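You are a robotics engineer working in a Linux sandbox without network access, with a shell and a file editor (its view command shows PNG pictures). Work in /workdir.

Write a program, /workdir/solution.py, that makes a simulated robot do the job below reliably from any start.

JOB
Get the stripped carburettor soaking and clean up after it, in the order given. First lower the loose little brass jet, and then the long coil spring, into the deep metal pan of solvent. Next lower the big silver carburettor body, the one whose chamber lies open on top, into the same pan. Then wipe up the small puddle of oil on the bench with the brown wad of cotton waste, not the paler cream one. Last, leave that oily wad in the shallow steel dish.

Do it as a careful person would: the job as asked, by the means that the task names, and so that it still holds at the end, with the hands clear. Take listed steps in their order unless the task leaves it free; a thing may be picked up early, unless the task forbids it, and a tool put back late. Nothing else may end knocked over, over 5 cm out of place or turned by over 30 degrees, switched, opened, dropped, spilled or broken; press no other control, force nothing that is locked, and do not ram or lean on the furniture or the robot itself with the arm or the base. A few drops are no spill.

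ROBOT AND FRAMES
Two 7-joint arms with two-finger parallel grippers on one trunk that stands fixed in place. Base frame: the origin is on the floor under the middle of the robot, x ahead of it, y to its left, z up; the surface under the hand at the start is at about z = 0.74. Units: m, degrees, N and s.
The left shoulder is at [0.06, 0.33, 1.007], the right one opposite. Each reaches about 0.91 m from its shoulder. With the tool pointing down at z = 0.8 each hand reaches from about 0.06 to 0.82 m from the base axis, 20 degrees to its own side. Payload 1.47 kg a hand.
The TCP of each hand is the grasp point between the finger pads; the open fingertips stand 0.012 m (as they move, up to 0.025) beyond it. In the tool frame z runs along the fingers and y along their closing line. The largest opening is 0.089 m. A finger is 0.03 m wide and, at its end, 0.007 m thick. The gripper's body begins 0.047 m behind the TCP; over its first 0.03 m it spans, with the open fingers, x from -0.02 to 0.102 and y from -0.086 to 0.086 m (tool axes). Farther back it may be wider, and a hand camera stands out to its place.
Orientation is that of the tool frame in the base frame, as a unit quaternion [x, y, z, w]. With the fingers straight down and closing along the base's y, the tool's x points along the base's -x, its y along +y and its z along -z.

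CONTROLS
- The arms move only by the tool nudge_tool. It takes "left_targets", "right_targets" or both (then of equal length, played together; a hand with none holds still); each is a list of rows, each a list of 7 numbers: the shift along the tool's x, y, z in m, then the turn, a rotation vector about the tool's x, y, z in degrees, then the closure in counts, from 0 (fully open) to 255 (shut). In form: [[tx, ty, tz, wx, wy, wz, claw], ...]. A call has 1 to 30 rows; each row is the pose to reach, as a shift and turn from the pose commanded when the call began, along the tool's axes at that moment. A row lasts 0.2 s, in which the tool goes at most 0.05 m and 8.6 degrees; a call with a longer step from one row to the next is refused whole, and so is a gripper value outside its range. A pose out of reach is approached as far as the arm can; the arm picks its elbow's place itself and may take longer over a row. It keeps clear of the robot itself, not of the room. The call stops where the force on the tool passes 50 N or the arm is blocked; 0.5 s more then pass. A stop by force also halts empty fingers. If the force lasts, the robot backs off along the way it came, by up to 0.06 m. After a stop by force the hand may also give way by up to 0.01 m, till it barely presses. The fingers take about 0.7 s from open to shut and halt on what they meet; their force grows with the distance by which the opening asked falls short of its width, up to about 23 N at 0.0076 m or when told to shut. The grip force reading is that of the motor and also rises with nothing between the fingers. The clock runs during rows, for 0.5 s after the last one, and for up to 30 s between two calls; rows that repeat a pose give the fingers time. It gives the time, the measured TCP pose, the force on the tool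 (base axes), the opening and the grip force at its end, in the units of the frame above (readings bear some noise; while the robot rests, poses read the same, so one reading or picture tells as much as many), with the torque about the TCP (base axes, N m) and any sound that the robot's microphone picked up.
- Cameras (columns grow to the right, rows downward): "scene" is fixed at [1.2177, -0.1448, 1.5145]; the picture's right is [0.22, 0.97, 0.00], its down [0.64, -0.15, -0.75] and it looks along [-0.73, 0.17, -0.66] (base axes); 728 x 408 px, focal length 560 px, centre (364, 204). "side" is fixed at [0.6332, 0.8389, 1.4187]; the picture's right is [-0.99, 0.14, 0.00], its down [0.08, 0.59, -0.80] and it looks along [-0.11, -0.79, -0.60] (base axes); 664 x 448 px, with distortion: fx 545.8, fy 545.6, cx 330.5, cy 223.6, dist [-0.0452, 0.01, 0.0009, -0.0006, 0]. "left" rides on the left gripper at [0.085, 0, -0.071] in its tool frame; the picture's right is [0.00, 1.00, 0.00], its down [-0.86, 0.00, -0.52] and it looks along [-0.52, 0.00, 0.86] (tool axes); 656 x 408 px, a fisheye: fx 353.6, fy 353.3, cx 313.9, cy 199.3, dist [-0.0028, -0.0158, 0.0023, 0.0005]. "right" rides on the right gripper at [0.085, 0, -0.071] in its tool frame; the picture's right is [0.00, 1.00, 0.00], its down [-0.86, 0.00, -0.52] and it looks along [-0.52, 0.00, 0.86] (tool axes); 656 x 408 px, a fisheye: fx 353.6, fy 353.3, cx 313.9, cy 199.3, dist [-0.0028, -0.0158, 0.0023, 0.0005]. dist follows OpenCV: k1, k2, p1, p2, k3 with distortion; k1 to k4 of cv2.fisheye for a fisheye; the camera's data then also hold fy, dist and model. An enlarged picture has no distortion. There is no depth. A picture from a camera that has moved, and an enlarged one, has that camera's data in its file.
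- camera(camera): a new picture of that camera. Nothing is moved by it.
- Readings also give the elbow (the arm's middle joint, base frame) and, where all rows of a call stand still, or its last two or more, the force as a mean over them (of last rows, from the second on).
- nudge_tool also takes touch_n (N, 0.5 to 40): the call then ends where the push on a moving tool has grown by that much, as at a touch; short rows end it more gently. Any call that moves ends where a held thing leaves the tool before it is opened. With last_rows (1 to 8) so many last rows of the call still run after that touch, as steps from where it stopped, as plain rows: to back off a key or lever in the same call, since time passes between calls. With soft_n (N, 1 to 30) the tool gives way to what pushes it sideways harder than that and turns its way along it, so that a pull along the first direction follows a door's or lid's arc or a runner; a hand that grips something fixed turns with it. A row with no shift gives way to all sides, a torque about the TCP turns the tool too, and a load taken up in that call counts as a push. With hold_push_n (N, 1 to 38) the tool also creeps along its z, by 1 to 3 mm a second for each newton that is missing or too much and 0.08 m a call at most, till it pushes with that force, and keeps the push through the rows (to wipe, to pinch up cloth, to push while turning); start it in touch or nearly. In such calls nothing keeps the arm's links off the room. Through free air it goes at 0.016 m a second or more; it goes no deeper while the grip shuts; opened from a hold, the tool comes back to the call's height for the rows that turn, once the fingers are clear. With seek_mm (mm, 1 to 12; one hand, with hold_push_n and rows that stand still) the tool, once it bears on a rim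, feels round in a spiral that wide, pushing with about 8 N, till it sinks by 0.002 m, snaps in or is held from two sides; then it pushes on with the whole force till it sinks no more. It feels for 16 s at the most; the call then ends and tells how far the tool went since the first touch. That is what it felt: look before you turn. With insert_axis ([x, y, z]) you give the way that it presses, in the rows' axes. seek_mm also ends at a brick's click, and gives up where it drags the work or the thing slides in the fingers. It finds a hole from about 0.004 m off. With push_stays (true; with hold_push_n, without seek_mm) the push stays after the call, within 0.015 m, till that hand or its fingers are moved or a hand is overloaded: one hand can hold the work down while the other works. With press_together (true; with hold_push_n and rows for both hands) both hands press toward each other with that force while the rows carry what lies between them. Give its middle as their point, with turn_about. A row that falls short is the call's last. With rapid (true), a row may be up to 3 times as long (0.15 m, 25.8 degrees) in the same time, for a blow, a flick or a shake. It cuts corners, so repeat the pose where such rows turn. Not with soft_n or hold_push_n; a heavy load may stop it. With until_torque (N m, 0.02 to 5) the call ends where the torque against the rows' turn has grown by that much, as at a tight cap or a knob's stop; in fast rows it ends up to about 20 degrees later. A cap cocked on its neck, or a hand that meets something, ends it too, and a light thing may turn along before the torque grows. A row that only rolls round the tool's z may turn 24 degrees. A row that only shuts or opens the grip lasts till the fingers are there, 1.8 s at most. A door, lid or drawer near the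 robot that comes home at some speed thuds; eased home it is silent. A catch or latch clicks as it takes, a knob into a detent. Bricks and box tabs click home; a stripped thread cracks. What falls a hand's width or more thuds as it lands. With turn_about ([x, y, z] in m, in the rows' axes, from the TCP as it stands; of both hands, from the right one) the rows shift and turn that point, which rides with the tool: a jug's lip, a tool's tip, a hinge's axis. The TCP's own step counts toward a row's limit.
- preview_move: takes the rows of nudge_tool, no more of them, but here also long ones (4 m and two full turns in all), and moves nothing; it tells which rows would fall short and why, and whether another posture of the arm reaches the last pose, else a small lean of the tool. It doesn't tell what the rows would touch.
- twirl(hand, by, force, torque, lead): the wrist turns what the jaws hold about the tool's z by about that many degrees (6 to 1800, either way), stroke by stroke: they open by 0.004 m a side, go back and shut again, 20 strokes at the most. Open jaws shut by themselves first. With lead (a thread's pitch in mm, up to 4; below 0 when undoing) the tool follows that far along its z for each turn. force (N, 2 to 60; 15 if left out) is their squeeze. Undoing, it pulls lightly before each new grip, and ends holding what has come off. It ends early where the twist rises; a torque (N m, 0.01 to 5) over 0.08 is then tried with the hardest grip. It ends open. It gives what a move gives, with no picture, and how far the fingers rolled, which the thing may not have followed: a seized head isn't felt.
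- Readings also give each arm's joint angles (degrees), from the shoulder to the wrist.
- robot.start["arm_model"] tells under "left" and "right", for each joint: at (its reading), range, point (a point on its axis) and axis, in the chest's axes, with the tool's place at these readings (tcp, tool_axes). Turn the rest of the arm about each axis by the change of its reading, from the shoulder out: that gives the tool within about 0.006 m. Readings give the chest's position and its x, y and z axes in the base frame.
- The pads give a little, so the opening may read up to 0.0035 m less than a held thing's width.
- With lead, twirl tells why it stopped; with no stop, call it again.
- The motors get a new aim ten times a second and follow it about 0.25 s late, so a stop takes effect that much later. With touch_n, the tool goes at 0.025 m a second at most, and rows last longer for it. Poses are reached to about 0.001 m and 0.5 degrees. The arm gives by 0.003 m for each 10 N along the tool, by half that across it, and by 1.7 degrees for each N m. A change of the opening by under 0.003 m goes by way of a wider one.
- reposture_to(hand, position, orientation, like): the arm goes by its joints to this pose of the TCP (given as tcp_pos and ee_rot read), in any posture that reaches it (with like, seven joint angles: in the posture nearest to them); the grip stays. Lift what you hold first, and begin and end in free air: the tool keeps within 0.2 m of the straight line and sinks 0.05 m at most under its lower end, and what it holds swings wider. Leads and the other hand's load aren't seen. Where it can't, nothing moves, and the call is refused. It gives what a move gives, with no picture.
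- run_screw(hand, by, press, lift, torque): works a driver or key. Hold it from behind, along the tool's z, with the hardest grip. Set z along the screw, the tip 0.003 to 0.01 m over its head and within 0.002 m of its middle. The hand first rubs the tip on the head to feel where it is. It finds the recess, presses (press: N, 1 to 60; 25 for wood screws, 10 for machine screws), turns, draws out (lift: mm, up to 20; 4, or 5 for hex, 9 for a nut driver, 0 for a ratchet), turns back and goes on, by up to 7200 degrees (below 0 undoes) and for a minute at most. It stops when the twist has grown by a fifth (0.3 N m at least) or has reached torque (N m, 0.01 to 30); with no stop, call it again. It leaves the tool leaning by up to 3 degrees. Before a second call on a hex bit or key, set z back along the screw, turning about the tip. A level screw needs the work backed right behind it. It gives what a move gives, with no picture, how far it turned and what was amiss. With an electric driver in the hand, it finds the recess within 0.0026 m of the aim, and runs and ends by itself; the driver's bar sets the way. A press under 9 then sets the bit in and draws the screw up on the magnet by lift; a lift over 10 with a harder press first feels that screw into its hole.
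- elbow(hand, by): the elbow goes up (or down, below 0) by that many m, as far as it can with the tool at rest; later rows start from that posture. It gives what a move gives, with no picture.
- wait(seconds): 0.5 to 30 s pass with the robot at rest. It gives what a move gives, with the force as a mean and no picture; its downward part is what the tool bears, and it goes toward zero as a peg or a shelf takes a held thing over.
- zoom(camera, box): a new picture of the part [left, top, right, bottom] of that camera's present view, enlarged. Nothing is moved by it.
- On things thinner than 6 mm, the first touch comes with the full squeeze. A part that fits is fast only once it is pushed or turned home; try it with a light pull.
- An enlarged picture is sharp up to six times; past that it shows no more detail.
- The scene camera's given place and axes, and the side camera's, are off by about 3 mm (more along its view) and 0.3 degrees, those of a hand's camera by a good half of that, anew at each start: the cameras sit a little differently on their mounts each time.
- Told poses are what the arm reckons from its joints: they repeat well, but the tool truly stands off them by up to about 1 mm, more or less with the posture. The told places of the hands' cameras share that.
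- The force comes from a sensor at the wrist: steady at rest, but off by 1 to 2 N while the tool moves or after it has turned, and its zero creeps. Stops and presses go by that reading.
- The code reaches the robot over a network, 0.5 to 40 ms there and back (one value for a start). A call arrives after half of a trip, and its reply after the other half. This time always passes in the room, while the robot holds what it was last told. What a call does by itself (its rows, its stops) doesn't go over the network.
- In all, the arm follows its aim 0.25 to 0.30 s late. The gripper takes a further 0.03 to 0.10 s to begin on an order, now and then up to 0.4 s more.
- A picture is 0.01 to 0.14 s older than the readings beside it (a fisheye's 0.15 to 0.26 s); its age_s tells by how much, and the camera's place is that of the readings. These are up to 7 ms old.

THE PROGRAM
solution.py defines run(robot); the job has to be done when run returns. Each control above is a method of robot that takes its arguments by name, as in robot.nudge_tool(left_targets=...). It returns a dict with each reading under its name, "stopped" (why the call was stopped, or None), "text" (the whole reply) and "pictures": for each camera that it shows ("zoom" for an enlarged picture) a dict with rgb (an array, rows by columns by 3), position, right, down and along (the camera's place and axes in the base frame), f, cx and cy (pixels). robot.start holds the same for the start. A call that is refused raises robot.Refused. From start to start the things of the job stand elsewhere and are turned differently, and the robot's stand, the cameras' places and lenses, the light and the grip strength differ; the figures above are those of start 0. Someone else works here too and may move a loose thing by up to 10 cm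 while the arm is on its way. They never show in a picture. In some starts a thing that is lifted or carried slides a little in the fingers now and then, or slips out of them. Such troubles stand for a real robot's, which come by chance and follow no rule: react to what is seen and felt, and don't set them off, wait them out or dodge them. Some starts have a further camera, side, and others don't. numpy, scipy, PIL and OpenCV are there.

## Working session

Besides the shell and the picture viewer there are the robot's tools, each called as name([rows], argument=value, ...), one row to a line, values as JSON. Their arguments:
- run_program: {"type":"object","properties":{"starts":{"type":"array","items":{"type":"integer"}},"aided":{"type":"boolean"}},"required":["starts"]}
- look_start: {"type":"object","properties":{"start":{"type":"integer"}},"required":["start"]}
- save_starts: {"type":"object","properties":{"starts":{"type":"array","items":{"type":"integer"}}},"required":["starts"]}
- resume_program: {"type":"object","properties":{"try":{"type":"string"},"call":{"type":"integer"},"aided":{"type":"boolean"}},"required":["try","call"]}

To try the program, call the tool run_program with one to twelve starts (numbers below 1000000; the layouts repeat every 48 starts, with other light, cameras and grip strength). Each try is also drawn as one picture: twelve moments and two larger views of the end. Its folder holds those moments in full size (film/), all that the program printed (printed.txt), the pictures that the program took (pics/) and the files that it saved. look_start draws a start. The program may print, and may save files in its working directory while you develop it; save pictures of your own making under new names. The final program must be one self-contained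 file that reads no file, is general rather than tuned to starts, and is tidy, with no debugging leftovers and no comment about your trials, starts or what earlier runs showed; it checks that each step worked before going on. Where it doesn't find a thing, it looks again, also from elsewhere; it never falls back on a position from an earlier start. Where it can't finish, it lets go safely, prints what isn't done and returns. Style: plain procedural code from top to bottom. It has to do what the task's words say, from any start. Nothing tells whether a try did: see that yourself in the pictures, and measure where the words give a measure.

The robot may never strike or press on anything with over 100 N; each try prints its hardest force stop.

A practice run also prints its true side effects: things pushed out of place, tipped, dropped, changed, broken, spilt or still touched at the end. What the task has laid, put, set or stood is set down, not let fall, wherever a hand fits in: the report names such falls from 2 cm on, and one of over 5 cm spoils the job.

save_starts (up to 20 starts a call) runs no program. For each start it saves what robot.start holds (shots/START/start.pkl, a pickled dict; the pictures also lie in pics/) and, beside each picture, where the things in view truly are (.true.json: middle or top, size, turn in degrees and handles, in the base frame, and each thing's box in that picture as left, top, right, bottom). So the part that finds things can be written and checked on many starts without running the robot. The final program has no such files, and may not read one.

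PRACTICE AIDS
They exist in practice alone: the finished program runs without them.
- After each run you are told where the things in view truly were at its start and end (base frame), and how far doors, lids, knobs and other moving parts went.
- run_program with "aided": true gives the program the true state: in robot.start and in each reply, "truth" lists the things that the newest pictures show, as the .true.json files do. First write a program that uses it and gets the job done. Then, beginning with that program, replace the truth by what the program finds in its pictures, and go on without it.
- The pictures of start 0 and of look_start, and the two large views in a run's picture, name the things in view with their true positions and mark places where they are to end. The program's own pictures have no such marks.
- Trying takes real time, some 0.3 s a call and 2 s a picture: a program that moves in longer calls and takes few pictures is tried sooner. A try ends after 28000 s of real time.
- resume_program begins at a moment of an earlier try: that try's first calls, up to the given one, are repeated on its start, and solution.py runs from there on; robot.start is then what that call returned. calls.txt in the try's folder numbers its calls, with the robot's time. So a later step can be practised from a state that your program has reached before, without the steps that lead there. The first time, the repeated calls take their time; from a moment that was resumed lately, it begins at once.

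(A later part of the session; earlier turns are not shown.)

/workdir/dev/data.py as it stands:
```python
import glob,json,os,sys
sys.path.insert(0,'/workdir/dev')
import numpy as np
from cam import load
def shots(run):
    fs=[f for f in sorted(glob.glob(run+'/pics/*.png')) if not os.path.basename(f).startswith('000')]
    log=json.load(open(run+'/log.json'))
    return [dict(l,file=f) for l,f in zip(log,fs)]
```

run_program(starts=[20,21,22,23,24,25,26,27,28,29,30,31])

```text
start 20: the program ran to its end; ended at 314 s after 164 calls; force stops 0; side effects: none; picture: runs/041_start20/film.png
truly, at the start (base frame, m): main jet middle [0.446, -0.06, 0.743], turned -90.0 degrees; wash pan middle [0.6, 0.16, 0.791], turned -90.0 degrees; slide spring middle [0.456, 0.209, 0.748], turned 106.0 degrees; stripped carburettor middle [0.807, 0.229, 0.785], turned -74.0 degrees; oily cotton waste middle [0.767, -0.134, 0.756]; steel parts dish middle [0.416, -0.254, 0.761], turned 112.0 degrees
truly, at the end (base frame, m): main jet middle [0.651, 0.144, 0.747], turned -108.0 degrees; wash pan middle [0.6, 0.16, 0.791], turned -90.0 degrees; slide spring middle [0.622, 0.216, 0.809], turned 144.0 degrees; stripped carburettor middle [0.596, 0.16, 0.789], turned -74.0 degrees; oily cotton waste middle [0.407, -0.251, 0.771]; steel parts dish middle [0.416, -0.254, 0.761], turned 112.0 degrees; fallen leaf middle [0.355, 0.642, 0.742], turned -125.0 degrees; fallen leaf middle [0.42, 0.73, 0.742], turned 153.0 degrees; pebble middle [0.612, 0.547, 0.742], turned -40.0 degrees; sweet wrapper middle [0.633, 0.559, 0.74], its own corners [[0.611, 0.556, 0.74], [0.649, 0.545, 0.74], [0.655, 0.562, 0.74], [0.617, 0.574, 0.74]], 100% lying open;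 big screwdriver middle [0.706, -0.361, 0.753], turned 33.0 degrees
truly, parts that move: idle screw turns from 0 (shut) to 540 (open) degrees: 180 at the start, 180 to 180 on the way, 180 at the end; choke knob slides from 0 (shut) to 13 (open) mm: 0 at the start, 0 to 0 on the way, 0 at the end; throttle lever turns from 0 (shut) to 75 (open) degrees: -0 at the start, -0 to -0 on the way, -0 at the end
All done.

start 21: the program ran to its end; ended at 305 s after 160 calls; force stops 0; side effects: none; picture: runs/041_start21/film.png
truly, at the start (base frame, m): main jet middle [0.396, -0.06, 0.743], turned -90.0 degrees; wash pan middle [0.533, 0.146, 0.791], turned -105.0 degrees; slide spring middle [0.441, -0.134, 0.748], turned -32.0 degrees; stripped carburettor middle [0.72, 0.298, 0.785], turned 177.0 degrees; oily cotton waste middle [0.717, -0.134, 0.756]; steel parts dish middle [0.326, -0.335, 0.761], turned 141.0 degrees
truly, at the end (base frame, m): main jet middle [0.581, 0.13, 0.747], turned -109.0 degrees; wash pan middle [0.533, 0.146, 0.791], turned -105.0 degrees; slide spring middle [0.558, 0.216, 0.809], turned -20.0 degrees; stripped carburettor middle [0.527, 0.143, 0.789], turned 178.0 degrees; oily cotton waste middle [0.321, -0.331, 0.77]; steel parts dish middle [0.326, -0.335, 0.761], turned 141.0 degrees; pebble middle [0.562, 0.547, 0.742], turned -40.0 degrees; fallen leaf middle [0.37, 0.73, 0.742], turned 153.0 degrees; sweet wrapper middle [0.583, 0.559, 0.74], its own corners [[0.561, 0.556, 0.74], [0.599, 0.545, 0.74], [0.605, 0.562, 0.74], [0.567, 0.574, 0.74]], 100% lying open; big screwdriver middle [0.656, -0.361, 0.753], turned 33.0 degrees; idle screw middle [0.49, 0.169, 0.823], turned to 180.0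 degrees (shut 0.0, open 540.0); choke knob middle [0.535, 0.189, 0.797], slid to 0.0 (shut 0.0, open 0.013); throttle lever middle [0.503, 0.177, 0.791], turned to -0.0 degrees (shut 0.0, open 75.0); pilot jet middle [0.519, 0.144, 0.827], turned 178.0 degrees
truly, parts that move: idle screw turns from 0 (shut) to 540 (open) degrees: 180 at the start, 180 to 180 on the way, 180 at the end; throttle lever turns from 0 (shut) to 75 (open) degrees: -0 at the start, -0 to -0 on the way, -0 at the end; choke knob slides from 0 (shut) to 13 (open) mm: 0 at the start, 0 to 0 on the way, 0 at the end
All done.

start 22: the program ran to its end; ended at 323 s after 169 calls; force stops 0; side effects: none; picture: runs/041_start22/film.png
truly, at the start (base frame, m): main jet middle [0.396, -0.06, 0.743], turned -90.0 degrees; wash pan middle [0.736, 0.258, 0.791], turned -73.0 degrees; slide spring middle [0.482, 0.21, 0.748], turned -123.0 degrees; stripped carburettor middle [0.715, 0.031, 0.785], turned -27.0 degrees; oily cotton waste middle [0.717, -0.134, 0.756]; steel parts dish middle [0.369, -0.399, 0.761], turned -30.0 degrees
truly, at the end (base frame, m): main jet middle [0.786, 0.252, 0.747], turned -97.0 degrees; wash pan middle [0.736, 0.258, 0.791], turned -73.0 degrees; slide spring middle [0.744, 0.309, 0.809], turned 162.0 degrees; stripped carburettor middle [0.726, 0.256, 0.789], turned -27.0 degrees; oily cotton waste middle [0.364, -0.394, 0.77]; steel parts dish middle [0.369, -0.399, 0.761], turned -30.0 degrees; fallen leaf middle [0.305, 0.642, 0.742], turned -125.0 degrees; pebble middle [0.562, 0.547, 0.742], turned -40.0 degrees; fallen leaf middle [0.37, 0.73, 0.742], turned 153.0 degrees; sweet wrapper middle [0.583, 0.559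, 0.74], its own corners [[0.561, 0.556, 0.74], [0.599, 0.545, 0.74], [0.605, 0.562, 0.74], [0.566, 0.574, 0.74]], 100% lying open; big screwdriver middle [0.657, -0.361, 0.753], turned 33.0 degrees
truly, parts that move: choke knob slides from 0 (shut) to 13 (open) mm: 0 at the start, 0 to 0 on the way, 0 at the end; idle screw turns from 0 (shut) to 540 (open) degrees: 180 at the start, 180 to 180 on the way, 180 at the end; throttle lever turns from 0 (shut) to 75 (open) degrees: -0 at the start, -0 to -0 on the way, -0 at the end
All done.

start 23: the program ran to its end; ended at 298 s after 154 calls; force stops 0; side effects: none; picture: runs/041_start23/film.png
truly, at the start (base frame, m): main jet middle [0.446, -0.01, 0.743], turned -90.0 degrees; wash pan middle [0.624, 0.363, 0.791], turned 12.0 degrees; slide spring middle [0.384, -0.041, 0.748], turned 28.0 degrees; stripped carburettor middle [0.649, 0.11, 0.785], turned -6.0 degrees; oily cotton waste middle [0.767, -0.084, 0.756]; steel parts dish middle [0.443, -0.214, 0.761], turned 117.0 degrees
truly, at the end (base frame, m): main jet middle [0.675, 0.365, 0.747], turned -87.0 degrees; wash pan middle [0.624, 0.363, 0.791], turned 12.0 degrees; slide spring middle [0.618, 0.415, 0.809], turned -8.0 degrees; stripped carburettor middle [0.614, 0.363, 0.789], turned -6.0 degrees; oily cotton waste middle [0.44, -0.218, 0.77]; steel parts dish middle [0.443, -0.214, 0.761], turned 117.0 degrees; fallen leaf middle [0.355, 0.692, 0.742], turned -125.0 degrees; pebble middle [0.612, 0.597, 0.742], turned -40.0 degrees; fallen leaf middle [0.42, 0.78, 0.742], turned 153.0 degrees; sweet wrapper middle [0.633, 0.609, 0.74], its own corners [[0.611, 0.606, 0.74], [0.649, 0.595, 0.74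], [0.655, 0.612, 0.74], [0.617, 0.624, 0.74]], 100% lying open; choke knob middle [0.603, 0.318, 0.797], slid to 0.0 (shut 0.0, open 0.013); idle screw middle [0.649, 0.335, 0.823], turned to 180.0 degrees (shut 0.0, open 540.0); throttle lever middle [0.636, 0.327, 0.791], turned to -0.0 degrees (shut 0.0, open 75.0); big screwdriver middle [0.707, -0.311, 0.753], turned 33.0 degrees
truly, parts that move: choke knob slides from 0 (shut) to 13 (open) mm: 0 at the start, 0 to 0 on the way, 0 at the end; idle screw turns from 0 (shut) to 540 (open) degrees: 180 at the start, 180 to 180 on the way, 180 at the end; throttle lever turns from 0 (shut) to 75 (open) degrees: -0 at the start, -0 to -0 on the way, -0 at the end
All done.

start 24: the program ran to its end; ended at 296 s after 153 calls; force stops 0; side effects: none; picture: runs/041_start24/film.png
truly, at the start (base frame, m): main jet middle [0.446, -0.06, 0.743], turned -90.0 degrees; wash pan middle [0.6, 0.16, 0.791], turned -90.0 degrees; slide spring middle [0.328, 0.149, 0.748], turned 37.0 degrees; stripped carburettor middle [0.78, 0.182, 0.785], turned -116.0 degrees; oily cotton waste middle [0.767, -0.134, 0.756]; steel parts dish middle [0.452, -0.281, 0.761], turned 80.0 degrees
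truly, at the end (base frame, m): main jet middle [0.65, 0.144, 0.747], turned -107.0 degrees; wash pan middle [0.6, 0.16, 0.791], turned -90.0 degrees; slide spring middle [0.62, 0.23, 0.809], turned -14.0 degrees; stripped carburettor middle [0.596, 0.159, 0.789], turned -116.0 degrees; oily cotton waste middle [0.445, -0.28, 0.77]; steel parts dish middle [0.452, -0.281, 0.761], turned 80.0 degrees; fallen leaf middle [0.355, 0.642, 0.742], turned -125.0 degrees; fallen leaf middle [0.42, 0.73, 0.742], turned 153.0 degrees; pebble middle [0.612, 0.547, 0.742], turned -40.0 degrees; sweet wrapper middle [0.633, 0.559, 0.74], its own corners [[0.611, 0.556, 0.74], [0.649, 0.545, 0.74], [0.655, 0.562, 0.74], [0.617, 0.574, 0.74]], 100% lying open; big screwdriver middle [0.706, -0.361, 0.753], turned 33.0 degrees
truly, parts that move: idle screw turns from 0 (shut) to 540 (open) degrees: 180 at the start, 180 to 180 on the way, 180 at the end; choke knob slides from 0 (shut) to 13 (open) mm: 0 at the start, 0 to 0 on the way, 0 at the end; throttle lever turns from 0 (shut) to 75 (open) degrees: -0 at the start, -0 to -0 on the way, -0 at the end
All done.

start 25: the program ran to its end; ended at 338 s after 177 calls; force stops 0; side effects: none; picture: runs/041_start25/film.png
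truly, at the start (base frame, m): main jet middle [0.446, -0.06, 0.743], turned -90.0 degrees; wash pan middle [0.649, 0.304, 0.791], turned 166.0 degrees; slide spring middle [0.402, 0.075, 0.748], turned 166.0 degrees; stripped carburettor middle [0.766, 0.024, 0.785], turned 77.0 degrees; oily cotton waste middle [0.767, -0.134, 0.756]; steel parts dish middle [0.396, -0.325, 0.761], turned -90.0 degrees
truly, at the end (base frame, m): main jet middle [0.7, 0.304, 0.747], turned -93.0 degrees; wash pan middle [0.649, 0.304, 0.791], turned 166.0 degrees; slide spring middle [0.649, 0.366, 0.809], turned -178.0 degrees; stripped carburettor middle [0.641, 0.299, 0.789], turned 108.0 degrees; oily cotton waste middle [0.389, -0.323, 0.77]; steel parts dish middle [0.396, -0.325, 0.761], turned -90.0 degrees; fallen leaf middle [0.355, 0.642, 0.742], turned -125.0 degrees; fallen leaf middle [0.42, 0.73, 0.742], turned 153.0 degrees; pebble middle [0.612, 0.547, 0.742], turned -40.0 degrees; sweet wrapper middle [0.633, 0.559, 0.74], its own corners [[0.611, 0.556, 0.74], [0.649, 0.545, 0.74], [0.655, 0.562, 0.74], [0.616, 0.574, 0.74]], 100% lying open; idle screw middle [0.652, 0.342, 0.823], turned to 180.0 degrees (shut 0.0, open 540.0); big screwdriver middle [0.707, -0.361, 0.753], turned 33.0 degrees; pilot jet middle [0.638, 0.306, 0.827], turned 108.0 degrees; throttle lever middle [0.665, 0.333, 0.791], turned to -0.0 degrees (shut 0.0, open 75.0); choke knob middle [0.686, 0.307, 0.797], slid to -0.0 (shut 0.0, open 0.013)
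truly, parts that move: choke knob slides from 0 (shut) to 13 (open) mm: 0 at the start, 0 to 0 on the way, -0 at the end; idle screw turns from 0 (shut) to 540 (open) degrees: 180 at the start, 180 to 180 on the way, 180 at the end; throttle lever turns from 0 (shut) to 75 (open) degrees: -0 at the start, -0 to -0 on the way, -0 at the end
All done.

start 26: the program ran to its end; ended at 362 s after 191 calls; force stops 0; side effects: none; picture: runs/041_start26/film.png
truly, at the start (base frame, m): main jet middle [0.346, -0.06, 0.743], turned -90.0 degrees; wash pan middle [0.593, 0.217, 0.791], turned 67.0 degrees; slide spring middle [0.307, -0.072, 0.748], turned 96.0 degrees; stripped carburettor middle [0.841, 0.201, 0.785], turned 103.0 degrees; oily cotton waste middle [0.667, -0.134, 0.756]; steel parts dish middle [0.358, -0.431, 0.761], turned -50.0 degrees; big screwdriver middle [0.606, -0.361, 0.753], turned 33.0 degrees
truly, at the end (base frame, m): main jet middle [0.642, 0.206, 0.747], turned -105.0 degrees; wash pan middle [0.593, 0.217, 0.791], turned 67.0 degrees; slide spring middle [0.603, 0.291, 0.809], turned 172.0 degrees; stripped carburettor middle [0.584, 0.21, 0.789], turned 118.0 degrees; oily cotton waste middle [0.354, -0.427, 0.77]; steel parts dish middle [0.358, -0.431, 0.761], turned -50.0 degrees; pebble middle [0.512, 0.547, 0.742], turned -40.0 degrees; sweet wrapper middle [0.533, 0.559, 0.74], its own corners [[0.511, 0.556, 0.74], [0.549, 0.545, 0.74], [0.555, 0.562, 0.74], [0.517, 0.574, 0.74]], 100% lying open; fallen leaf middle [0.255, 0.642, 0.742], turned -125.0 degrees; big screwdriver middle [0.606, -0.361, 0.753], turned 33.0 degrees; fallen leaf middle [0.32, 0.73, 0.742], turned 153.0 degrees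; idle screw middle [0.587, 0.255, 0.823], turned to 180.0 degrees (shut 0.0, open 540.0); throttle lever middle [0.601, 0.247, 0.791], turned to -0.0 degrees (shut 0.0, open 75.0); choke knob middle [0.627, 0.226, 0.797], slid to 0.0 (shut 0.0, open 0.013)
truly, parts that move: idle screw turns from 0 (shut) to 540 (open) degrees: 180 at the start, 180 to 180 on the way, 180 at the end; throttle lever turns from 0 (shut) to 75 (open) degrees: -0 at the start, -0 to -0 on the way, -0 at the end; choke knob slides from 0 (shut) to 13 (open) mm: 0 at the start, 0 to 0 on the way, 0 at the end
All done.

start 27: the program ran to its end; ended at 309 s after 159 calls; force stops 0; side effects: none; picture: runs/041_start27/film.png
truly, at the start (base frame, m): main jet middle [0.396, -0.01, 0.743], turned -90.0 degrees; wash pan middle [0.661, 0.308, 0.791], turned 64.0 degrees; slide spring middle [0.296, 0.315, 0.748], turned -139.0 degrees; stripped carburettor middle [0.701, 0.078, 0.785], turned -169.0 degrees; oily cotton waste middle [0.717, -0.084, 0.756]; steel parts dish middle [0.442, -0.209, 0.761], turned 14.0 degrees; idle screw middle [0.659, 0.094, 0.819], turned to 180.0 degrees (shut 0.0, open 540.0); throttle lever middle [0.67, 0.106, 0.787], turned to -0.0 degrees (shut 0.0, open 75.0); choke knob middle [0.698, 0.124, 0.793], slid to 0.0 (shut 0.0, open 0.013)
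truly, at the end (base frame, m): main jet middle [0.713, 0.305, 0.747], turned -92.0 degrees; wash pan middle [0.661, 0.308, 0.791], turned 64.0 degrees; slide spring middle [0.663, 0.384, 0.809], turned 179.0 degrees; stripped carburettor middle [0.656, 0.301, 0.789], turned -168.0 degrees; oily cotton waste middle [0.443, -0.212, 0.77]; steel parts dish middle [0.442, -0.209, 0.761], turned 14.0 degrees; pebble middle [0.562, 0.597, 0.742], turned -40.0 degrees; fallen leaf middle [0.305, 0.692, 0.742], turned -125.0 degrees; sweet wrapper middle [0.583, 0.609, 0.74], its own corners [[0.561, 0.606, 0.74], [0.599, 0.595, 0.74], [0.605, 0.612, 0.74], [0.567, 0.624, 0.74]], 100% lying open; fallen leaf middle [0.37, 0.78, 0.742], turned 153.0 degrees; big screwdriver middle [0.657, -0.311, 0.753], turned 33.0 degrees; idle screw middle [0.614, 0.316, 0.823], turned to 180.0 degrees (shut 0.0, open 540.0); throttle lever middle [0.624, 0.328, 0.791], turned to -0.0 degrees (shut 0.0, open 75.0); choke knob middle [0.652, 0.347, 0.797], slid to -0.0 (shut 0.0, open 0.013); pilot jet middle [0.648, 0.299, 0.827], turned -168.0 degrees
truly, parts that move: idle screw turns from 0 (shut) to 540 (open) degrees: 180 at the start, 180 to 180 on the way, 180 at the end; throttle lever turns from 0 (shut) to 75 (open) degrees: -0 at the start, -0 to -0 on the way, -0 at the end; choke knob slides from 0 (shut) to 13 (open) mm: 0 at the start, 0 to 0 on the way, -0 at the end
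All done.

start 28: the program ran to its end; ended at 334 s after 177 calls; force stops 0; side effects: none; picture: runs/041_start28/film.png
truly, at the start (base frame, m): main jet middle [0.446, -0.06, 0.743], turned -90.0 degrees; wash pan middle [0.615, 0.341, 0.791], turned 54.0 degrees; slide spring middle [0.42, 0.102, 0.748], turned 4.0 degrees; stripped carburettor middle [0.782, 0.051, 0.785], turned -101.0 degrees; oily cotton waste middle [0.767, -0.134, 0.756]; steel parts dish middle [0.489, -0.438, 0.761], turned -97.0 degrees
truly, at the end (base frame, m): wash pan middle [0.615, 0.341, 0.791], turned 54.0 degrees; slide spring middle [0.614, 0.407, 0.809], turned -5.0 degrees; stripped carburettor middle [0.609, 0.34, 0.789], turned -71.0 degrees; oily cotton waste middle [0.482, -0.432, 0.771]; steel parts dish middle [0.489, -0.438, 0.761], turned -97.0 degrees; fallen leaf middle [0.355, 0.642, 0.742], turned -125.0 degrees; fallen leaf middle [0.42, 0.73, 0.742], turned 153.0 degrees; pebble middle [0.612, 0.547, 0.742], turned -40.0 degrees; choke knob middle [0.563, 0.331, 0.797], slid to 0.0 (shut 0.0, open 0.013); sweet wrapper middle [0.633, 0.559, 0.74], its own corners [[0.611, 0.556, 0.74], [0.649, 0.545, 0.74], [0.655, 0.562, 0.74], [0.617, 0.574, 0.74]], 100% lying open; pilot jet middle [0.611, 0.332, 0.827], turned -71.0 degrees; idle screw middle [0.598, 0.296, 0.823], turned to 180.0 degrees (shut 0.0, open 540.0); throttle lever middle [0.585, 0.305, 0.791], turned to -0.0 degrees (shut 0.0, open 75.0); big screwdriver middle [0.706, -0.361, 0.753], turned 33.0 degrees
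truly, parts that move: idle screw turns from 0 (shut) to 540 (open) degrees: 180 at the start, 180 to 180 on the way, 180 at the end; throttle lever turns from 0 (shut) to 75 (open) degrees: -0 at the start, -0 to -0 on the way, -0 at the end; choke knob slides from 0 (shut) to 13 (open) mm: 0 at the start, 0 to 0 on the way, 0 at the end
All done.

start 29: the program ran to its end; ended at 326 s after 178 calls; force stops 0; side effects: none; picture: runs/041_start29/film.png
truly, at the start (base frame, m): main jet middle [0.396, -0.01, 0.743], turned -90.0 degrees; wash pan middle [0.537, 0.243, 0.791], turned -107.0 degrees; slide spring middle [0.373, 0.132, 0.748], turned 113.0 degrees; stripped carburettor middle [0.825, 0.291, 0.785], turned -105.0 degrees; oily cotton waste middle [0.717, -0.084, 0.756]; steel parts dish middle [0.331, -0.195, 0.761], turned -171.0 degrees
truly, at the end (base frame, m): wash pan middle [0.537, 0.243, 0.791], turned -107.0 degrees; slide spring middle [0.545, 0.304, 0.809], turned -174.0 degrees; stripped carburettor middle [0.534, 0.242, 0.789], turned -136.0 degrees; oily cotton waste middle [0.33, -0.198, 0.77]; steel parts dish middle [0.331, -0.195, 0.761], turned -171.0 degrees; pebble middle [0.562, 0.597, 0.742], turned -40.0 degrees; fallen leaf middle [0.305, 0.692, 0.742], turned -125.0 degrees; sweet wrapper middle [0.583, 0.609, 0.74], its own corners [[0.561, 0.606, 0.74], [0.599, 0.595, 0.74], [0.605, 0.612, 0.74], [0.567, 0.624, 0.74]], 100% lying open; fallen leaf middle [0.37, 0.78, 0.742], turned 153.0 degrees; choke knob middle [0.506, 0.279, 0.797], slid to 0.0 (shut 0.0, open 0.013); big screwdriver middle [0.657, -0.311, 0.753], turned 33.0 degrees; idle screw middle [0.49, 0.233, 0.823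], turned to 180.0 degrees (shut 0.0, open 540.0); throttle lever middle [0.493, 0.248, 0.791], turned to -0.0 degrees (shut 0.0, open 75.0); pilot jet middle [0.529, 0.237, 0.827], turned -136.0 degrees
truly, parts that move: idle screw turns from 0 (shut) to 540 (open) degrees: 180 at the start, 180 to 180 on the way, 180 at the end; throttle lever turns from 0 (shut) to 75 (open) degrees: -0 at the start, -0 to -0 on the way, -0 at the end; choke knob slides from 0 (shut) to 13 (open) mm: 0 at the start, 0 to 0 on the way, 0 at the end
All done.

start 30: the program ran to its end; ended at 357 s after 183 calls; force stops 0; side effects: none; picture: runs/041_start30/film.png
truly, at the start (base frame, m): main jet middle [0.396, 0.04, 0.743], turned -90.0 degrees; wash pan middle [0.525, 0.442, 0.791], turned -170.0 degrees; slide spring middle [0.338, 0.384, 0.748], turned 139.0 degrees; stripped carburettor middle [0.762, 0.372, 0.785], turned 134.0 degrees; oily cotton waste middle [0.717, -0.034, 0.756]; steel parts dish middle [0.369, -0.208, 0.761], turned -82.0 degrees
truly, at the end (base frame, m): main jet middle [0.577, 0.451, 0.747], turned -77.0 degrees; wash pan middle [0.525, 0.442, 0.791], turned -170.0 degrees; slide spring middle [0.496, 0.51, 0.809], turned -154.0 degrees; stripped carburettor middle [0.518, 0.432, 0.789], turned 134.0 degrees; oily cotton waste middle [0.37, -0.212, 0.77]; steel parts dish middle [0.369, -0.208, 0.761], turned -82.0 degrees; idle screw middle [0.509, 0.476, 0.823], turned to 180.0 degrees (shut 0.0, open 540.0); pilot jet middle [0.513, 0.437, 0.827], turned 134.0 degrees; throttle lever middle [0.524, 0.473, 0.791], turned to -0.0 degrees (shut 0.0, open 75.0); choke knob middle [0.555, 0.459, 0.797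], slid to 0.0 (shut 0.0, open 0.013); pebble middle [0.562, 0.647, 0.742], turned -40.0 degrees; sweet wrapper middle [0.583, 0.659, 0.74], its own corners [[0.561, 0.656, 0.74], [0.599, 0.645, 0.74], [0.605, 0.662, 0.74], [0.566, 0.674, 0.74]], 100% lying open; fallen leaf middle [0.305, 0.742, 0.742], turned -125.0 degrees; fallen leaf middle [0.37, 0.83, 0.742], turned 153.0 degrees; big screwdriver middle [0.657, -0.261, 0.753], turned 33.0 degrees
truly, parts that move: idle screw turns from 0 (shut) to 540 (open) degrees: 180 at the start, 180 to 180 on the way, 180 at the end; throttle lever turns from 0 (shut) to 75 (open) degrees: -0 at the start, -0 to -0 on the way, -0 at the end; choke knob slides from 0 (shut) to 13 (open) mm: 0 at the start, 0 to 0 on the way, 0 at the end
All done.

start 31: the program ran to its end; ended at 302 s after 155 calls; force stops 0; side effects: none; picture: runs/041_start31/film.png
truly, at the start (base frame, m): main jet middle [0.396, -0.06, 0.743], turned -90.0 degrees; wash pan middle [0.673, 0.283, 0.791], turned 87.0 degrees; slide spring middle [0.492, 0.122, 0.748], turned 65.0 degrees; stripped carburettor middle [0.689, 0.027, 0.785], turned 173.0 degrees; oily cotton waste middle [0.717, -0.134, 0.756]; steel parts dish middle [0.349, -0.225, 0.761], turned -40.0 degrees; idle screw middle [0.654, 0.056, 0.819], turned to 180.0 degrees (shut 0.0, open 540.0)
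truly, at the end (base frame, m): main jet middle [0.726, 0.277, 0.747], turned -96.0 degrees; wash pan middle [0.673, 0.283, 0.791], turned 87.0 degrees; slide spring middle [0.678, 0.358, 0.809], turned -4.0 degrees; stripped carburettor middle [0.67, 0.276, 0.789], turned 173.0 degrees; oily cotton waste middle [0.349, -0.226, 0.77]; steel parts dish middle [0.349, -0.225, 0.761], turned -40.0 degrees; fallen leaf middle [0.305, 0.642, 0.742], turned -125.0 degrees; pebble middle [0.562, 0.547, 0.742], turned -40.0 degrees; fallen leaf middle [0.37, 0.73, 0.742], turned 153.0 degrees; sweet wrapper middle [0.583, 0.559, 0.74], its own corners [[0.561, 0.556, 0.74], [0.599, 0.545, 0.74], [0.605, 0.562, 0.74], [0.567, 0.574, 0.74]], 100% lying open; big screwdriver middle [0.656, -0.361, 0.753], turned 33.0 degrees; idle screw middle [0.635, 0.305, 0.823], turned to 180.0 degrees (shut 0.0, open 540.0); throttle lever middle [0.649, 0.312, 0.791], turned to -0.0 degrees (shut 0.0, open 75.0); choke knob middle [0.681, 0.321, 0.797], slid to 0.0 (shut 0.0, open 0.013); pilot jet middle [0.662, 0.277, 0.827], turned 173.0 degrees
truly, parts that move: idle screw turns from 0 (shut) to 540 (open) degrees: 180 at the start, 180 to 180 on the way, 180 at the end; throttle lever turns from 0 (shut) to 75 (open) degrees: -0 at the start, -0 to -0 on the way, -0 at the end; choke knob slides from 0 (shut) to 13 (open) mm: 0 at the start, 0 to 0 on the way, 0 at the end
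All done.
```

```bash
cd /workdir && ls && ls runs | grep '^041' && cat dev/mont.py && sed -n 1,80p dev/env.py && diff solution.py dev/final_v41.py && echo same
```

```text
dev
pics
runs
shots
solution.py
start0
041_start20
041_start21
041_start22
041_start23
041_start24
041_start25
041_start26
041_start27
041_start28
041_start29
041_start30
041_start31
import sys
from PIL import Image, ImageDraw
def mont(files,out,cols=2,w=None):
    ims=[Image.open(f).convert('RGB') for f in files]
    if w: ims=[i.resize((w,int(i.height*w/i.width))) for i in ims]
    W=max(i.width for i in ims);H=max(i.height for i in ims)
    rows=(len(ims)+cols-1)//cols
    M=Image.new('RGB',(W*cols,H*rows))
    for k,i in enumerate(ims):
        ImageDraw.Draw(i).text((3,3),'/'.join(files[k].split('/')[-3:]),fill=(255,255,0))
        M.paste(i,(W*(k%cols),H*(k//cols)))
    M.save(out)
if __name__=='__main__':
    mont(sys.argv[3:],'/workdir/dev/m.png',int(sys.argv[1]),int(sys.argv[2]) or None)
import sys,time;sys.path.insert(0,'/workdir/dev')
from data import *
from PIL import Image
for f in sorted(glob.glob('/workdir/dev/src/*.py')): exec(open(f).read())
MOUNT=Rot.from_matrix(np.array([[0,1,0],[-0.857,0,-0.515],[-0.515,0,0.857]]).T)
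def getpic(f,w=0.0888,off=(0,0,0)):
    p=load(f);p['rgba']=np.dstack([p['rgb'],np.full(p['rgb'].shape[:2],255,'u1')])
    if p.get('model')!='fisheye': return p
    R=Rot.from_matrix(np.array([p['right'],p['down'],p['along']]).T)*MOUNT.inv()
    p['tool']=(p['position']-R.apply([0.085,0,-0.071]),R);p['position']=p['position']+R.apply(off)
    return hide_fingers(p,0.0888 if w is None else w)
def show(ims,cols,f='dev/m.png',fx=1):
    out=[]
    for a in ims:
        if a.ndim==2: a=np.dstack([a]*3)
        out.append(np.clip(a,0,255).astype('u1'))
    H=max(a.shape[0] for a in out);W=max(a.shape[1] for a in out)
    M=np.zeros((H*((len(out)+cols-1)//cols),W*cols,3),'u1')
    for k,a in enumerate(out): M[k//cols*H:k//cols*H+a.shape[0],k%cols*W:k%cols*W+a.shape[1]]=a
    Image.fromarray(cv2.resize(M,None,fx=fx,fy=fx,interpolation=cv2.INTER_AREA if fx<1 else cv2.INTER_NEAREST)).save(f)
def rgbview(pic,c,half,z,res):
    u,v=project(pic,level_points(c,half,z,res))
    a=cv2.remap(pic['rgba'],u.astype('f4'),v.astype('f4'),cv2.INTER_LINEAR);return a[...,:3]*(0.4+0.6*(a[...,3:]==255))
NAMES={'pan':'wash pan','dish':'steel parts dish','jet':'main jet','spring':'slide spring','flange':'stripped carburettor','carburettor':'stripped carburettor','wad':'oily cotton waste','puddle':'main jet'}
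def true_place(what,K):
    t=K[NAMES[what]];c=np.array(t['centre'][:2]);yaw=t.get('yaw') or 0
    if what=='flange': c=c-0.0058*unit(yaw)
    if what=='jet': yaw+=90
    if what=='puddle': c=c+[0.13,-0.02]
    if what=='wad': cs=np.array(t['corners']);yaw=heading(cs[0]+cs[1]-cs[2]-cs[3])
    return c,yaw
def calibrated(L):
    off={h:camera_offset([getpic(l['file']) for l in L if l['tag']=='survey' and h in l['file']][:3]) for h in('left','right')}
    def get(l):
        places['pan']=true_place('pan',l['known']) if 'wash pan' in l.get('known',{}) else (np.array([5,5.]),0)
        return getpic(l['file'],l.get('w'),off['left' if 'left' in l['file'] else 'right'])
    return get
same
```

```bash
cd /workdir && for s in 20 21 22 23 24 25 26 27 28 29 30 31; do echo "== $s"; cat runs/041_start$s/printed.txt; wc -l runs/041_start$s/calls.txt; ls runs/041_start$s/pics | grep png | wc -l; done; ls runs/041_start20 runs/041_start20/pics | head -80
```

```text
== 20
All done.
164 runs/041_start20/calls.txt
42
== 21
All done.
160 runs/041_start21/calls.txt
39
== 22
All done.
169 runs/041_start22/calls.txt
42
== 23
All done.
154 runs/041_start23/calls.txt
39
== 24
All done.
153 runs/041_start24/calls.txt
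39
== 25
All done.
177 runs/041_start25/calls.txt
44
== 26
All done.
191 runs/041_start26/calls.txt
47
== 27
All done.
159 runs/041_start27/calls.txt
39
== 28
All done.
177 runs/041_start28/calls.txt
44
== 29
All done.
178 runs/041_start29/calls.txt
44
== 30
All done.
183 runs/041_start30/calls.txt
51
== 31
All done.
155 runs/041_start31/calls.txt
39
runs/041_start20:
calls.txt
film
film.png
pics
printed.txt
solution.py

runs/041_start20/pics:
000_left.json
000_left.png
000_right.json
000_right.png
000_scene.json
000_scene.png
000_side.json
000_side.png
007_right.json
007_right.png
010_right.json
010_right.png
014_left.json
014_left.png
016_left.json
016_left.png
018_left.json
018_left.png
021_left.json
021_left.png
023_left.json
023_left.png
027_right.json
027_right.png
030_right.json
030_right.png
034_left.json
034_left.png
038_left.json
038_left.png
050_left.json
050_left.png
059_left.json
059_left.png
060_left.json
060_left.png
063_left.json
063_left.png
067_left.json
067_left.png
072_left.json
072_left.png
074_left.json
074_left.png
078_left.json
078_left.png
089_left.json
089_left.png
097_left.json
097_left.png
098_left.json
098_left.png
100_left.json
100_left.png
101_left.json
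101_left.png
104_left.json
104_left.png
106_left.json
106_left.png
109_left.json
109_left.png
123_left.json
123_left.png
132_left.json
132_left.png
133_left.json
133_left.png
137_right.json
137_right.png
139_right.json
```

```bash
cd /workdir && sed -n 1,420p solution.py
```

```text
"""Soaks the jet, the spring and the carburettor in the pan, wipes up the oil and leaves the wad in the dish.

Lengths are in metres and angles in degrees, in the base frame. A pose is a pair (position, rotation).
"""
import itertools

import cv2
import numpy as np
from scipy import ndimage, signal, spatial
from scipy.spatial.transform import Rotation as Rot

BENCH, BENCH_FRONT = 0.74, 0.26
PAN_FLOOR, SOLVENT_TOP, PAN_RIM, PAN_RADIUS = 0.744, 0.81, 0.842, 0.096
DISH_RIM, DISH_RADIUS = 0.782, 0.073
FLANGE_TOP = 0.817
PART_SIZES = {"jet": (0.028, 0.007), "spring": (0.072, 0.015)}
MID_BENCH = np.array([0.58, -0.18])

SAFE_HEIGHT = 0.90
REACH = 0.64
PARKING = {"left": np.array([0.40, 0.55, 0.98]), "right": np.array([0.40, -0.52, 0.98])}
OTHER_HAND = {"left": "right", "right": "left"}
CAMERA_ON_TOOL = np.array([0.085, 0.0, -0.071])
CAMERA_TILT = 31
UP = np.array([0.0, 0.0, 1.0])
FLIP = Rot.from_quat([0, 1, 0, 0])

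OPENINGS = [0.0, 0.0056, 0.0157, 0.0269, 0.0368, 0.0536, 0.072, 0.0888]
COUNTS = [255, 235, 210, 180, 150, 100, 50, 0]
TIP_LENGTHS = [0.0246, 0.0251, 0.0255, 0.0253, 0.0246, 0.0224, 0.0185, 0.013]
WIDE = OPENINGS[-1]

state = {}          # the newest readings
claw = {}           # the opening last asked of each hand
closed_at = {}      # the pose in which each hand last closed
mount_error = {}    # how far each hand's camera sits from its told place
places = {}         # name -> (xy, yaw) where a thing was last seen
overview = []       # the pictures of the newest survey of the bench


# ---------------------------------------------------------------- geometry

def first(items):
    return items[0]


def unit(angle):
    return np.array([np.cos(np.radians(angle)), np.sin(np.radians(angle))])


def heading(v):
    return np.degrees(np.arctan2(v[1], v[0]))


def wrap(angle, period=360.0):
    return (angle + period / 2) % period - period / 2


def at(xy, z):
    return np.array([xy[0], xy[1], z])


def apart(a, b):
    return np.hypot(a[0] - b[0], a[1] - b[1])


def about_z(angle):
    return Rot.from_euler("z", angle, degrees=True)


def tool_rot(yaw, lean=(0.0, 0.0)):
    """Fingers down, the camera toward the heading yaw, then the fingertips swung along the level vector lean."""
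    return Rot.from_rotvec([lean[1], -lean[0], 0.0], degrees=True) * about_z(yaw + 180) * FLIP


def yaw_and_lean(hand, pos, rot):
    z = rot.apply(UP)
    lean = unit(heading(z)) * np.degrees(np.arccos(np.clip(-z[2], -1, 1)))
    yaw = heading((rot.inv() * tool_rot(0, lean)).apply([1, 0, 0]))
    return outward(hand, pos) + wrap(yaw - outward(hand, pos)), lean


# ---------------------------------------------------------------- the arms

def note(reply):
    state.update({key: value for key, value in reply.items() if key != "pictures"})


def tcp(hand):
    return np.array(state[hand + "_tcp_pos"])


def tool(hand):
    return Rot.from_quat(state[hand + "_ee_rot"])


def width(hand):
    return state[hand + "_grip_width"]


def holding(hand, least=0.002):
    """Whether the fingers squeeze something thicker than that."""
    return width(hand) > least and state[hand + "_grasp_force"] > 1.2


def shoulder(hand):
    return np.array(state["chest position"]) + state["arm_model"][hand]["point"][0]


def outward(hand, xy):
    return heading(np.asarray(xy)[:2] - shoulder(hand)[:2])


def tip_length(opening):
    return np.interp(opening, OPENINGS, TIP_LENGTHS)


def stretch(hand, pos, rot):
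    """Distance from the shoulder to the wrist that this pose needs."""
    z = rot.apply(UP)
    d = pos - 0.247 * z - shoulder(hand)
    return np.hypot(d @ z, np.linalg.norm(np.cross(d, z)) - 0.076)


def drawn_in(hand, pos, rot):
    """The position, drawn toward the shoulder as far as is needed to reach it."""
    while stretch(hand, pos, rot) > REACH and apart(pos, shoulder(hand)) > 0.3:
        pos = pos - at(unit(outward(hand, pos)) * 0.003, 0)
    return pos


def hand_outline(pos, rot, opening):
    """Points along the edges of the gripper and its camera."""
    half, tip = opening / 2, tip_length(opening)
    link = [np.interp(opening, [0, 0.054, WIDE], values) for values in ([0.05, 0.073, 0.086], [-0.035, -0.053, -0.071])]
    side = np.array([(0.015, half + 0.008, tip), (0.015, half + 0.015, tip - 0.042), (0.008, *link),
                     (0.025, 0.05, -0.047), (0.04, 0.052, -0.165), (0.05, 0.05, -0.25)])
    camera = np.array([(0.04, 0.015, -0.135), (0.075, 0.015, -0.08), (0.093, 0.015, -0.066), (0.112, 0.015, -0.09)])
    plug = np.array([(-0.03, 0.018, -0.084), (-0.058, 0.018, -0.084), (-0.058, 0.018, -0.13)])
    face = np.array([(0.025, 0.05, -0.047), (0.025, 0.0, -0.047), (0.04, 0.0, -0.165)])
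    edges = [edge * [x, y, 1] for edge in (side, face) for x in (1, -1) for y in (1, -1)]
    edges += [edge * [1, y, 1] for edge in (camera, plug) for y in (1, -1)]
    return pos + rot.apply(np.vstack([np.linspace(edge[:-1], edge[1:], 8).reshape(-1, 3) for edge in edges]))


def wall_gap(points, name, radius, rim):
    """Least distance of the points from the wall of a round vessel, which narrows a little toward its foot."""
    if name not in places:
        return np.inf
    outside, above = apart(points.T, places[name][0]) - radius, points[:, 2] - rim
    beside = np.maximum(-outside, outside + 0.09 * np.maximum(-above, 0)) - 0.003
    return np.hypot(np.maximum(beside, 0), np.maximum(above, 0)).min()


def carburettor_gap(points):
    """Least distance of the points from a ball round the carburettor."""
    if "carburettor" not in places:
        return np.inf
    return np.linalg.norm(points - at(places["carburettor"][0], BENCH + 0.045), axis=1).min() - 0.06


def usable(hand, pos, rot, opening):
    """Whether the arm reaches the pose with the hand clear of the bench, the pan and the dish."""
    if stretch(hand, pos + 0.02 * UP, rot) > REACH or abs(yaw_and_lean(hand, pos, rot)[0] - outward(hand, pos)) > 125:
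        return False
    points = hand_outline(pos, rot, opening)
    return (points[:, 2].min() > BENCH - 0.001 and wall_gap(points, "pan", PAN_RADIUS, PAN_RIM) > 0.008
            and wall_gap(points, "dish", DISH_RADIUS, DISH_RIM) > 0.005)


def play(robot, hand, poses, **options):
    """Takes the hand through the poses; False if something stopped it."""
    grip = int(np.interp(claw[hand], OPENINGS, COUNTS))
    for begin in range(0, len(poses), 30):
        start, back = tcp(hand), tool(hand).inv()
        rows = [[*back.apply(pos - start).tolist(), *(back * rot).as_rotvec(degrees=True).tolist(), grip]
                for pos, rot in poses[begin:begin + 30]]
        note(robot.nudge_tool(**{hand + "_targets": rows}, **options))
        if state["stopped"]:
            return False
    return True


def move(robot, hand, pos, rot=None, step=0.04, **options):
    """Moves in a straight line, turning the way round that suits the wrist, and comes to rest."""
    start = tcp(hand)
    yaw0, lean0 = yaw_and_lean(hand, start, tool(hand))
    yaw1, lean1 = (yaw0, lean0) if rot is None else yaw_and_lean(hand, pos, rot)
    swing = np.hypot(yaw1 - yaw0, apart(lean0, lean1))
    count = int(np.ceil(max(1, np.linalg.norm(pos - start) / step, swing / min(7.0, 350 * step))))
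    shares = [*np.arange(1, count + 1) / count, 1.0]
    poses = [(start + (pos - start) * s, tool_rot(yaw0 + (yaw1 - yaw0) * s, lean0 + (lean1 - lean0) * s))
             for s in shares]
    return play(robot, hand, poses, **options)


def set_grip(robot, hand, opening):
    if opening < claw[hand]:
        closed_at[hand] = tcp(hand), tool(hand)
    claw[hand] = opening
    play(robot, hand, [(tcp(hand), tool(hand))] * 2)


def rise(robot, hand):
    """Lifts the hand straight up to where it passes over everything."""
    if tcp(hand)[2] > SAFE_HEIGHT - 0.01:
        return True
    return (move(robot, hand, at(tcp(hand), min(tcp(hand)[2] + 0.06, SAFE_HEIGHT)), step=0.015)
            and move(robot, hand, drawn_in(hand, at(tcp(hand), SAFE_HEIGHT), tool(hand)), step=0.02))


def park(robot, hand):
    if np.linalg.norm(tcp(hand) - PARKING[hand]) > 0.02:
        rise(robot, hand)
        move(robot, hand, PARKING[hand], tool_rot(outward(hand, PARKING[hand])))


def travel(robot, hand, pos, rot):
    """Goes up, across and, feeling its way, down to the pose, once the other hand has made room."""
    park(robot, OTHER_HAND[hand])
    high = drawn_in(hand, at(pos, max(pos[2], SAFE_HEIGHT)), rot)
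    return (rise(robot, hand) and move(robot, hand, high, rot)
            and (pos[2] >= SAFE_HEIGHT or move(robot, hand, pos, rot, step=0.005, touch_n=5)))


def square_up(robot, hand):
    """Parks the open hand, if it can with the elbow up and the wrist in the middle of its range."""
    pos = PARKING[hand] + 0.07 * UP
    swivel = float(np.sign(state["arm_model"][hand]["axis"][0][2]) * outward(hand, pos))
    try:
        note(robot.reposture_to(hand=hand, position=pos.tolist(), like=[swivel, -10.0, 0.0, 120.0, 0.0, 70.0, 0.0],
                                orientation=tool_rot(outward(hand, pos)).as_quat().tolist()))
    except robot.Refused:
        print("The", hand, "arm keeps its posture.")
    claw[hand] = WIDE
    park(robot, hand)


# ---------------------------------------------------------------- pictures

def project(pic, points):
    """Pixel columns and rows of points; far outside the picture for points that are not in front."""
    d = np.asarray(points, "f4") - np.float32(pic["position"])
    x, y, z = (d @ np.float32(pic[axis]) for axis in ("right", "down", "along"))
    if pic.get("model") == "fisheye":
        r = np.maximum(np.hypot(x, y), 1e-9)
        t = np.arctan2(r, z)
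        scale = t * np.polyval(np.float32([*pic["dist"][::-1], 1]), t * t) / r
    else:
        scale = 1 / np.maximum(z, 1e-6)
    scale = np.where(z > 0.01, scale, 1e3)
    return pic["cx"] - 0.5 + pic["f"] * x * scale, pic["cy"] - 0.5 + pic.get("fy", pic["f"]) * y * scale


def hide(pic, points):
    """The picture with the convex body that these points span marked as not in view."""
    free = pic["rgba"][..., 3].copy()
    pixels = np.clip(np.stack(project(pic, points), -1), -5000, 5000)
    cv2.fillConvexPoly(free, cv2.convexHull(pixels.astype(np.int32)), 0)
    return dict(pic, rgba=np.dstack([pic["rgb"], free]))


def hide_pan(pic):
    circles = (PAN_RADIUS - 0.013, BENCH), (PAN_RADIUS + 0.006, PAN_RIM)
    return hide(pic, [at(places["pan"][0] + unit(angle) * r, z) for angle in range(0, 360, 15) for r, z in circles])


def hide_fingers(pic, opening):
    half, tip, (pos, rot) = opening / 2, tip_length(opening), pic["tool"]
    finger = [(y, z) for y in (half - 0.002, half + 0.015) for z in (tip + 0.002, tip - 0.045)]
    link = [(half - 0.002, tip - 0.04), (half + 0.018, tip - 0.04),
            (0.0, -0.047), (0.053 + 0.4 * opening, -0.035 - 0.35 * opening)]
    for side, part in itertools.product((1, -1), (finger, link)):
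        pic = hide(pic, pos + rot.apply([(x, side * y, z) for y, z in part for x in (-0.016, 0.016)]))
    return pic


def prepared(pic, hand):
    """The picture with its camera where it truly sits on the hand, and a fourth channel for what is in view."""
    position = np.array(pic["position"]) + tool(hand).apply(mount_error.get(hand, np.zeros(3)))
    rgba = np.dstack([pic["rgb"], np.full(pic["rgb"].shape[:2], 255, np.uint8)])
    return dict(pic, position=position, rgba=rgba, hand=hand, tool=(tcp(hand), tool(hand)))


def snap(robot, hand):
    pic = hide_fingers(prepared(robot.camera(camera=hand)["pictures"][hand], hand), width(hand))
    if holding(hand, 0.02):
        load = list(itertools.product((-0.07, 0.07), (-0.035, 0.035), (0, 0.03)))
        pic = hide(pic, tcp(hand) + tool(hand).apply(load))
    return pic


def look(robot, hand, xy, height):
    """A picture of the place from a camera at that height, as nearly over it as the arm and a bulky load allow."""
    rise(robot, hand)
    if not holding(hand):
        claw[hand] = WIDE
    if holding(hand, 0.02):
        beside = [xy + unit(outward(hand, xy) + side) * 0.18 for side in (90, -90)]
        xy = min(beside, key=lambda place: apart(place, MID_BENCH))
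    way, distance = outward(hand, xy), apart(xy, shoulder(hand))
    beyond = np.clip(distance - np.clip(distance, 0.36, 0.8), -0.12, 0.15)
    rot = tool_rot(way, unit(way) * (CAMERA_TILT + heading([height - BENCH, beyond])))
    over = shoulder(hand)[:2] + unit(way) * np.clip(distance - beyond, 0.36, 0.9)
    travel(robot, hand, at(over, height) - rot.apply(CAMERA_ON_TOOL), rot)
    return snap(robot, hand)


def grid(half, res):
    steps = np.arange(-round(half / res), round(half / res) + 1, dtype="f4") * res
    return np.meshgrid(steps, steps, indexing="ij")


def turned_grid(half, res, yaw):
    x, y = grid(half, res)
    c, s = np.float32(unit(yaw))
    return x * c + y * s, y * c - x * s


def disc(radius, res):
    return np.uint8(np.hypot(*grid(radius, res)) <= radius)


def sample(pic, points):
    """Log brightness, redness and olive tint at the points, and which of them are in view."""
    u, v = project(pic, points)
    rgba = cv2.remap(pic["rgba"], u.astype("f4"), v.astype("f4"), cv2.INTER_LINEAR)
    r, g, b = np.moveaxis(np.log(rgba[..., :3].astype("f4") + 8), -1, 0)
    return (r + g + b) / 3, r - g, (r + g) / 2 - b - 1.6 * (r - g), rgba[..., 3] == 255


def camera_offset(pics):
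    """How far a hand's camera sits from its told place, in the tool frame, going by the wide open fingertips."""
    right, down = (axis.reshape(-1, 1, 1) for axis in grid(0.008, 0.00025))
    shifts = right * [0, 1, 0] + down * [-0.857, 0, -0.515]
    found = []
    for side in (1, -1):
        edge = np.vstack([np.linspace([0.0135, 0.047, 0.012], [0.0135, 0.051, 0.012], 8),
                          np.linspace([-0.01, WIDE / 2, 0.011], [0.01, WIDE / 2, 0.011], 8)]) * [1, side, 1] - shifts
        across = np.repeat([[0.0005, 0, 0.0003], [0, -0.0005 * side, 0]], 8, axis=0)
        score = 0
        for pic in pics:
            pos, rot = pic["tool"]
            outside, inside = (sample(pic, pos + (edge + step) @ rot.as_matrix().T)[0] for step in (across, -across))
            score += np.clip(outside - inside, -0.5, 0.5).mean(1)
        found.append(shifts[np.argmax(score), 0])
    return np.mean(found, 0)


def level_points(centre, half, z, res):
    x, y = grid(half, res)
    return np.stack([x + np.float32(centre[0]), y + np.float32(centre[1]), np.full_like(x, z)], -1)


def top_view(pic, centre, half, z, res):
    """The picture laid onto the level plane z, rows along x; its colours are relative to the bench's."""
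    points = level_points(centre, half, z, res)
    *layers, seen = sample(pic, points)
    seen &= apart(points.T, pic["position"]).T < 1.6 * (pic["position"][2] - z)
    *wide, known = sample(pic, level_points((max(centre[0], BENCH_FRONT + 0.25), centre[1]), 0.25, BENCH, 0.005))
    usual = [np.median(layer[known]) if known.any() else 0 for layer in wide]
    return *((layer - level) * seen for layer, level in zip(layers, usual)), seen


def blur(image, sigma):
    return cv2.GaussianBlur(np.float32(image), (0, 0), sigma)


def mean_over(image, shape):
    """At each cell, the mean of the image round it, weighted by the shape."""
    weights = shape[::-1, ::-1] / abs(shape).sum()
    return signal.fftconvolve(np.float32(image), weights.astype("c8" if np.iscomplexobj(shape) else "f4"), "same")


def detail(light, seen, sigma):
    return (light - blur(light, sigma) / (blur(seen, sigma) + 1e-6)) * seen


def peak(score, centre, half, res):
    """The highest score within the square of that half width, and its place."""
    cells, middle = round(half / res), len(score) // 2
    score = score[middle - cells:middle + cells + 1, middle - cells:middle + cells + 1]
    index = np.unravel_index(np.argmax(score), score.shape)
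    return float(score[index]), np.asarray(centre)[:2] + (np.array(index) - cells) * res


def best_turn(score_at, centre, half, res, period, step):
    """Best (score, xy, yaw) over all turns, first in coarse steps and then in finer ones."""
    hits = [(*peak(score_at(yaw), centre, half, res), yaw) for yaw in np.arange(0, period, step)]
    for finer in (step / 2, step / 4, step / 8):
        best = max(hits, key=first)[2]
        hits += [(*peak(score_at(yaw), centre, half, res), yaw) for yaw in (best - finer, best + finer)]
    return max(hits, key=first)


def patch_at(mask, centre, res, xy):
    """Places of the cells in the connected patch of a top view that lies nearest to xy."""
    labels = cv2.connectedComponents(np.uint8(mask))[1][mask > 0]
    cells = np.asarray(centre)[:2] + (np.argwhere(mask) - len(mask) // 2) * res
    return cells[labels == labels[np.argmin(apart(cells.T, xy))]] if len(cells) else cells


# ---------------------------------------------------------------- recognising things
# Each spot function searches a square of a picture and gives (score, xy, yaw); a score of 1 or more is convincing.

def ring_score(light, seen, radius, res):
    """How much of the visible part of a circle of that radius follows an edge."""
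    dx, dy = np.gradient(blur(light, 0.8))
    inside = cv2.erode(np.uint8(seen), np.ones((7, 7)))
    weight = inside / (dx * dx + dy * dy + 0.03 ** 2)
    x, y = grid(radius + 0.008, res)
    ring, angle = np.exp(-((np.hypot(x, y) - radius) / 0.003) ** 2), 2 * np.arctan2(y, x)
    fit = (mean_over(weight * (dx * dx - dy * dy), ring * np.cos(angle))
           + mean_over(weight * 2 * dx * dy, ring * np.sin(angle)))
    return fit * 2 / np.pi / np.maximum(mean_over(inside, ring), 0.4)


def spot_pan(pic, centre, half):
    res = 0.0015
    light, _, olive, seen = top_view(pic, centre, half + 0.105, PAN_RIM, res)
```

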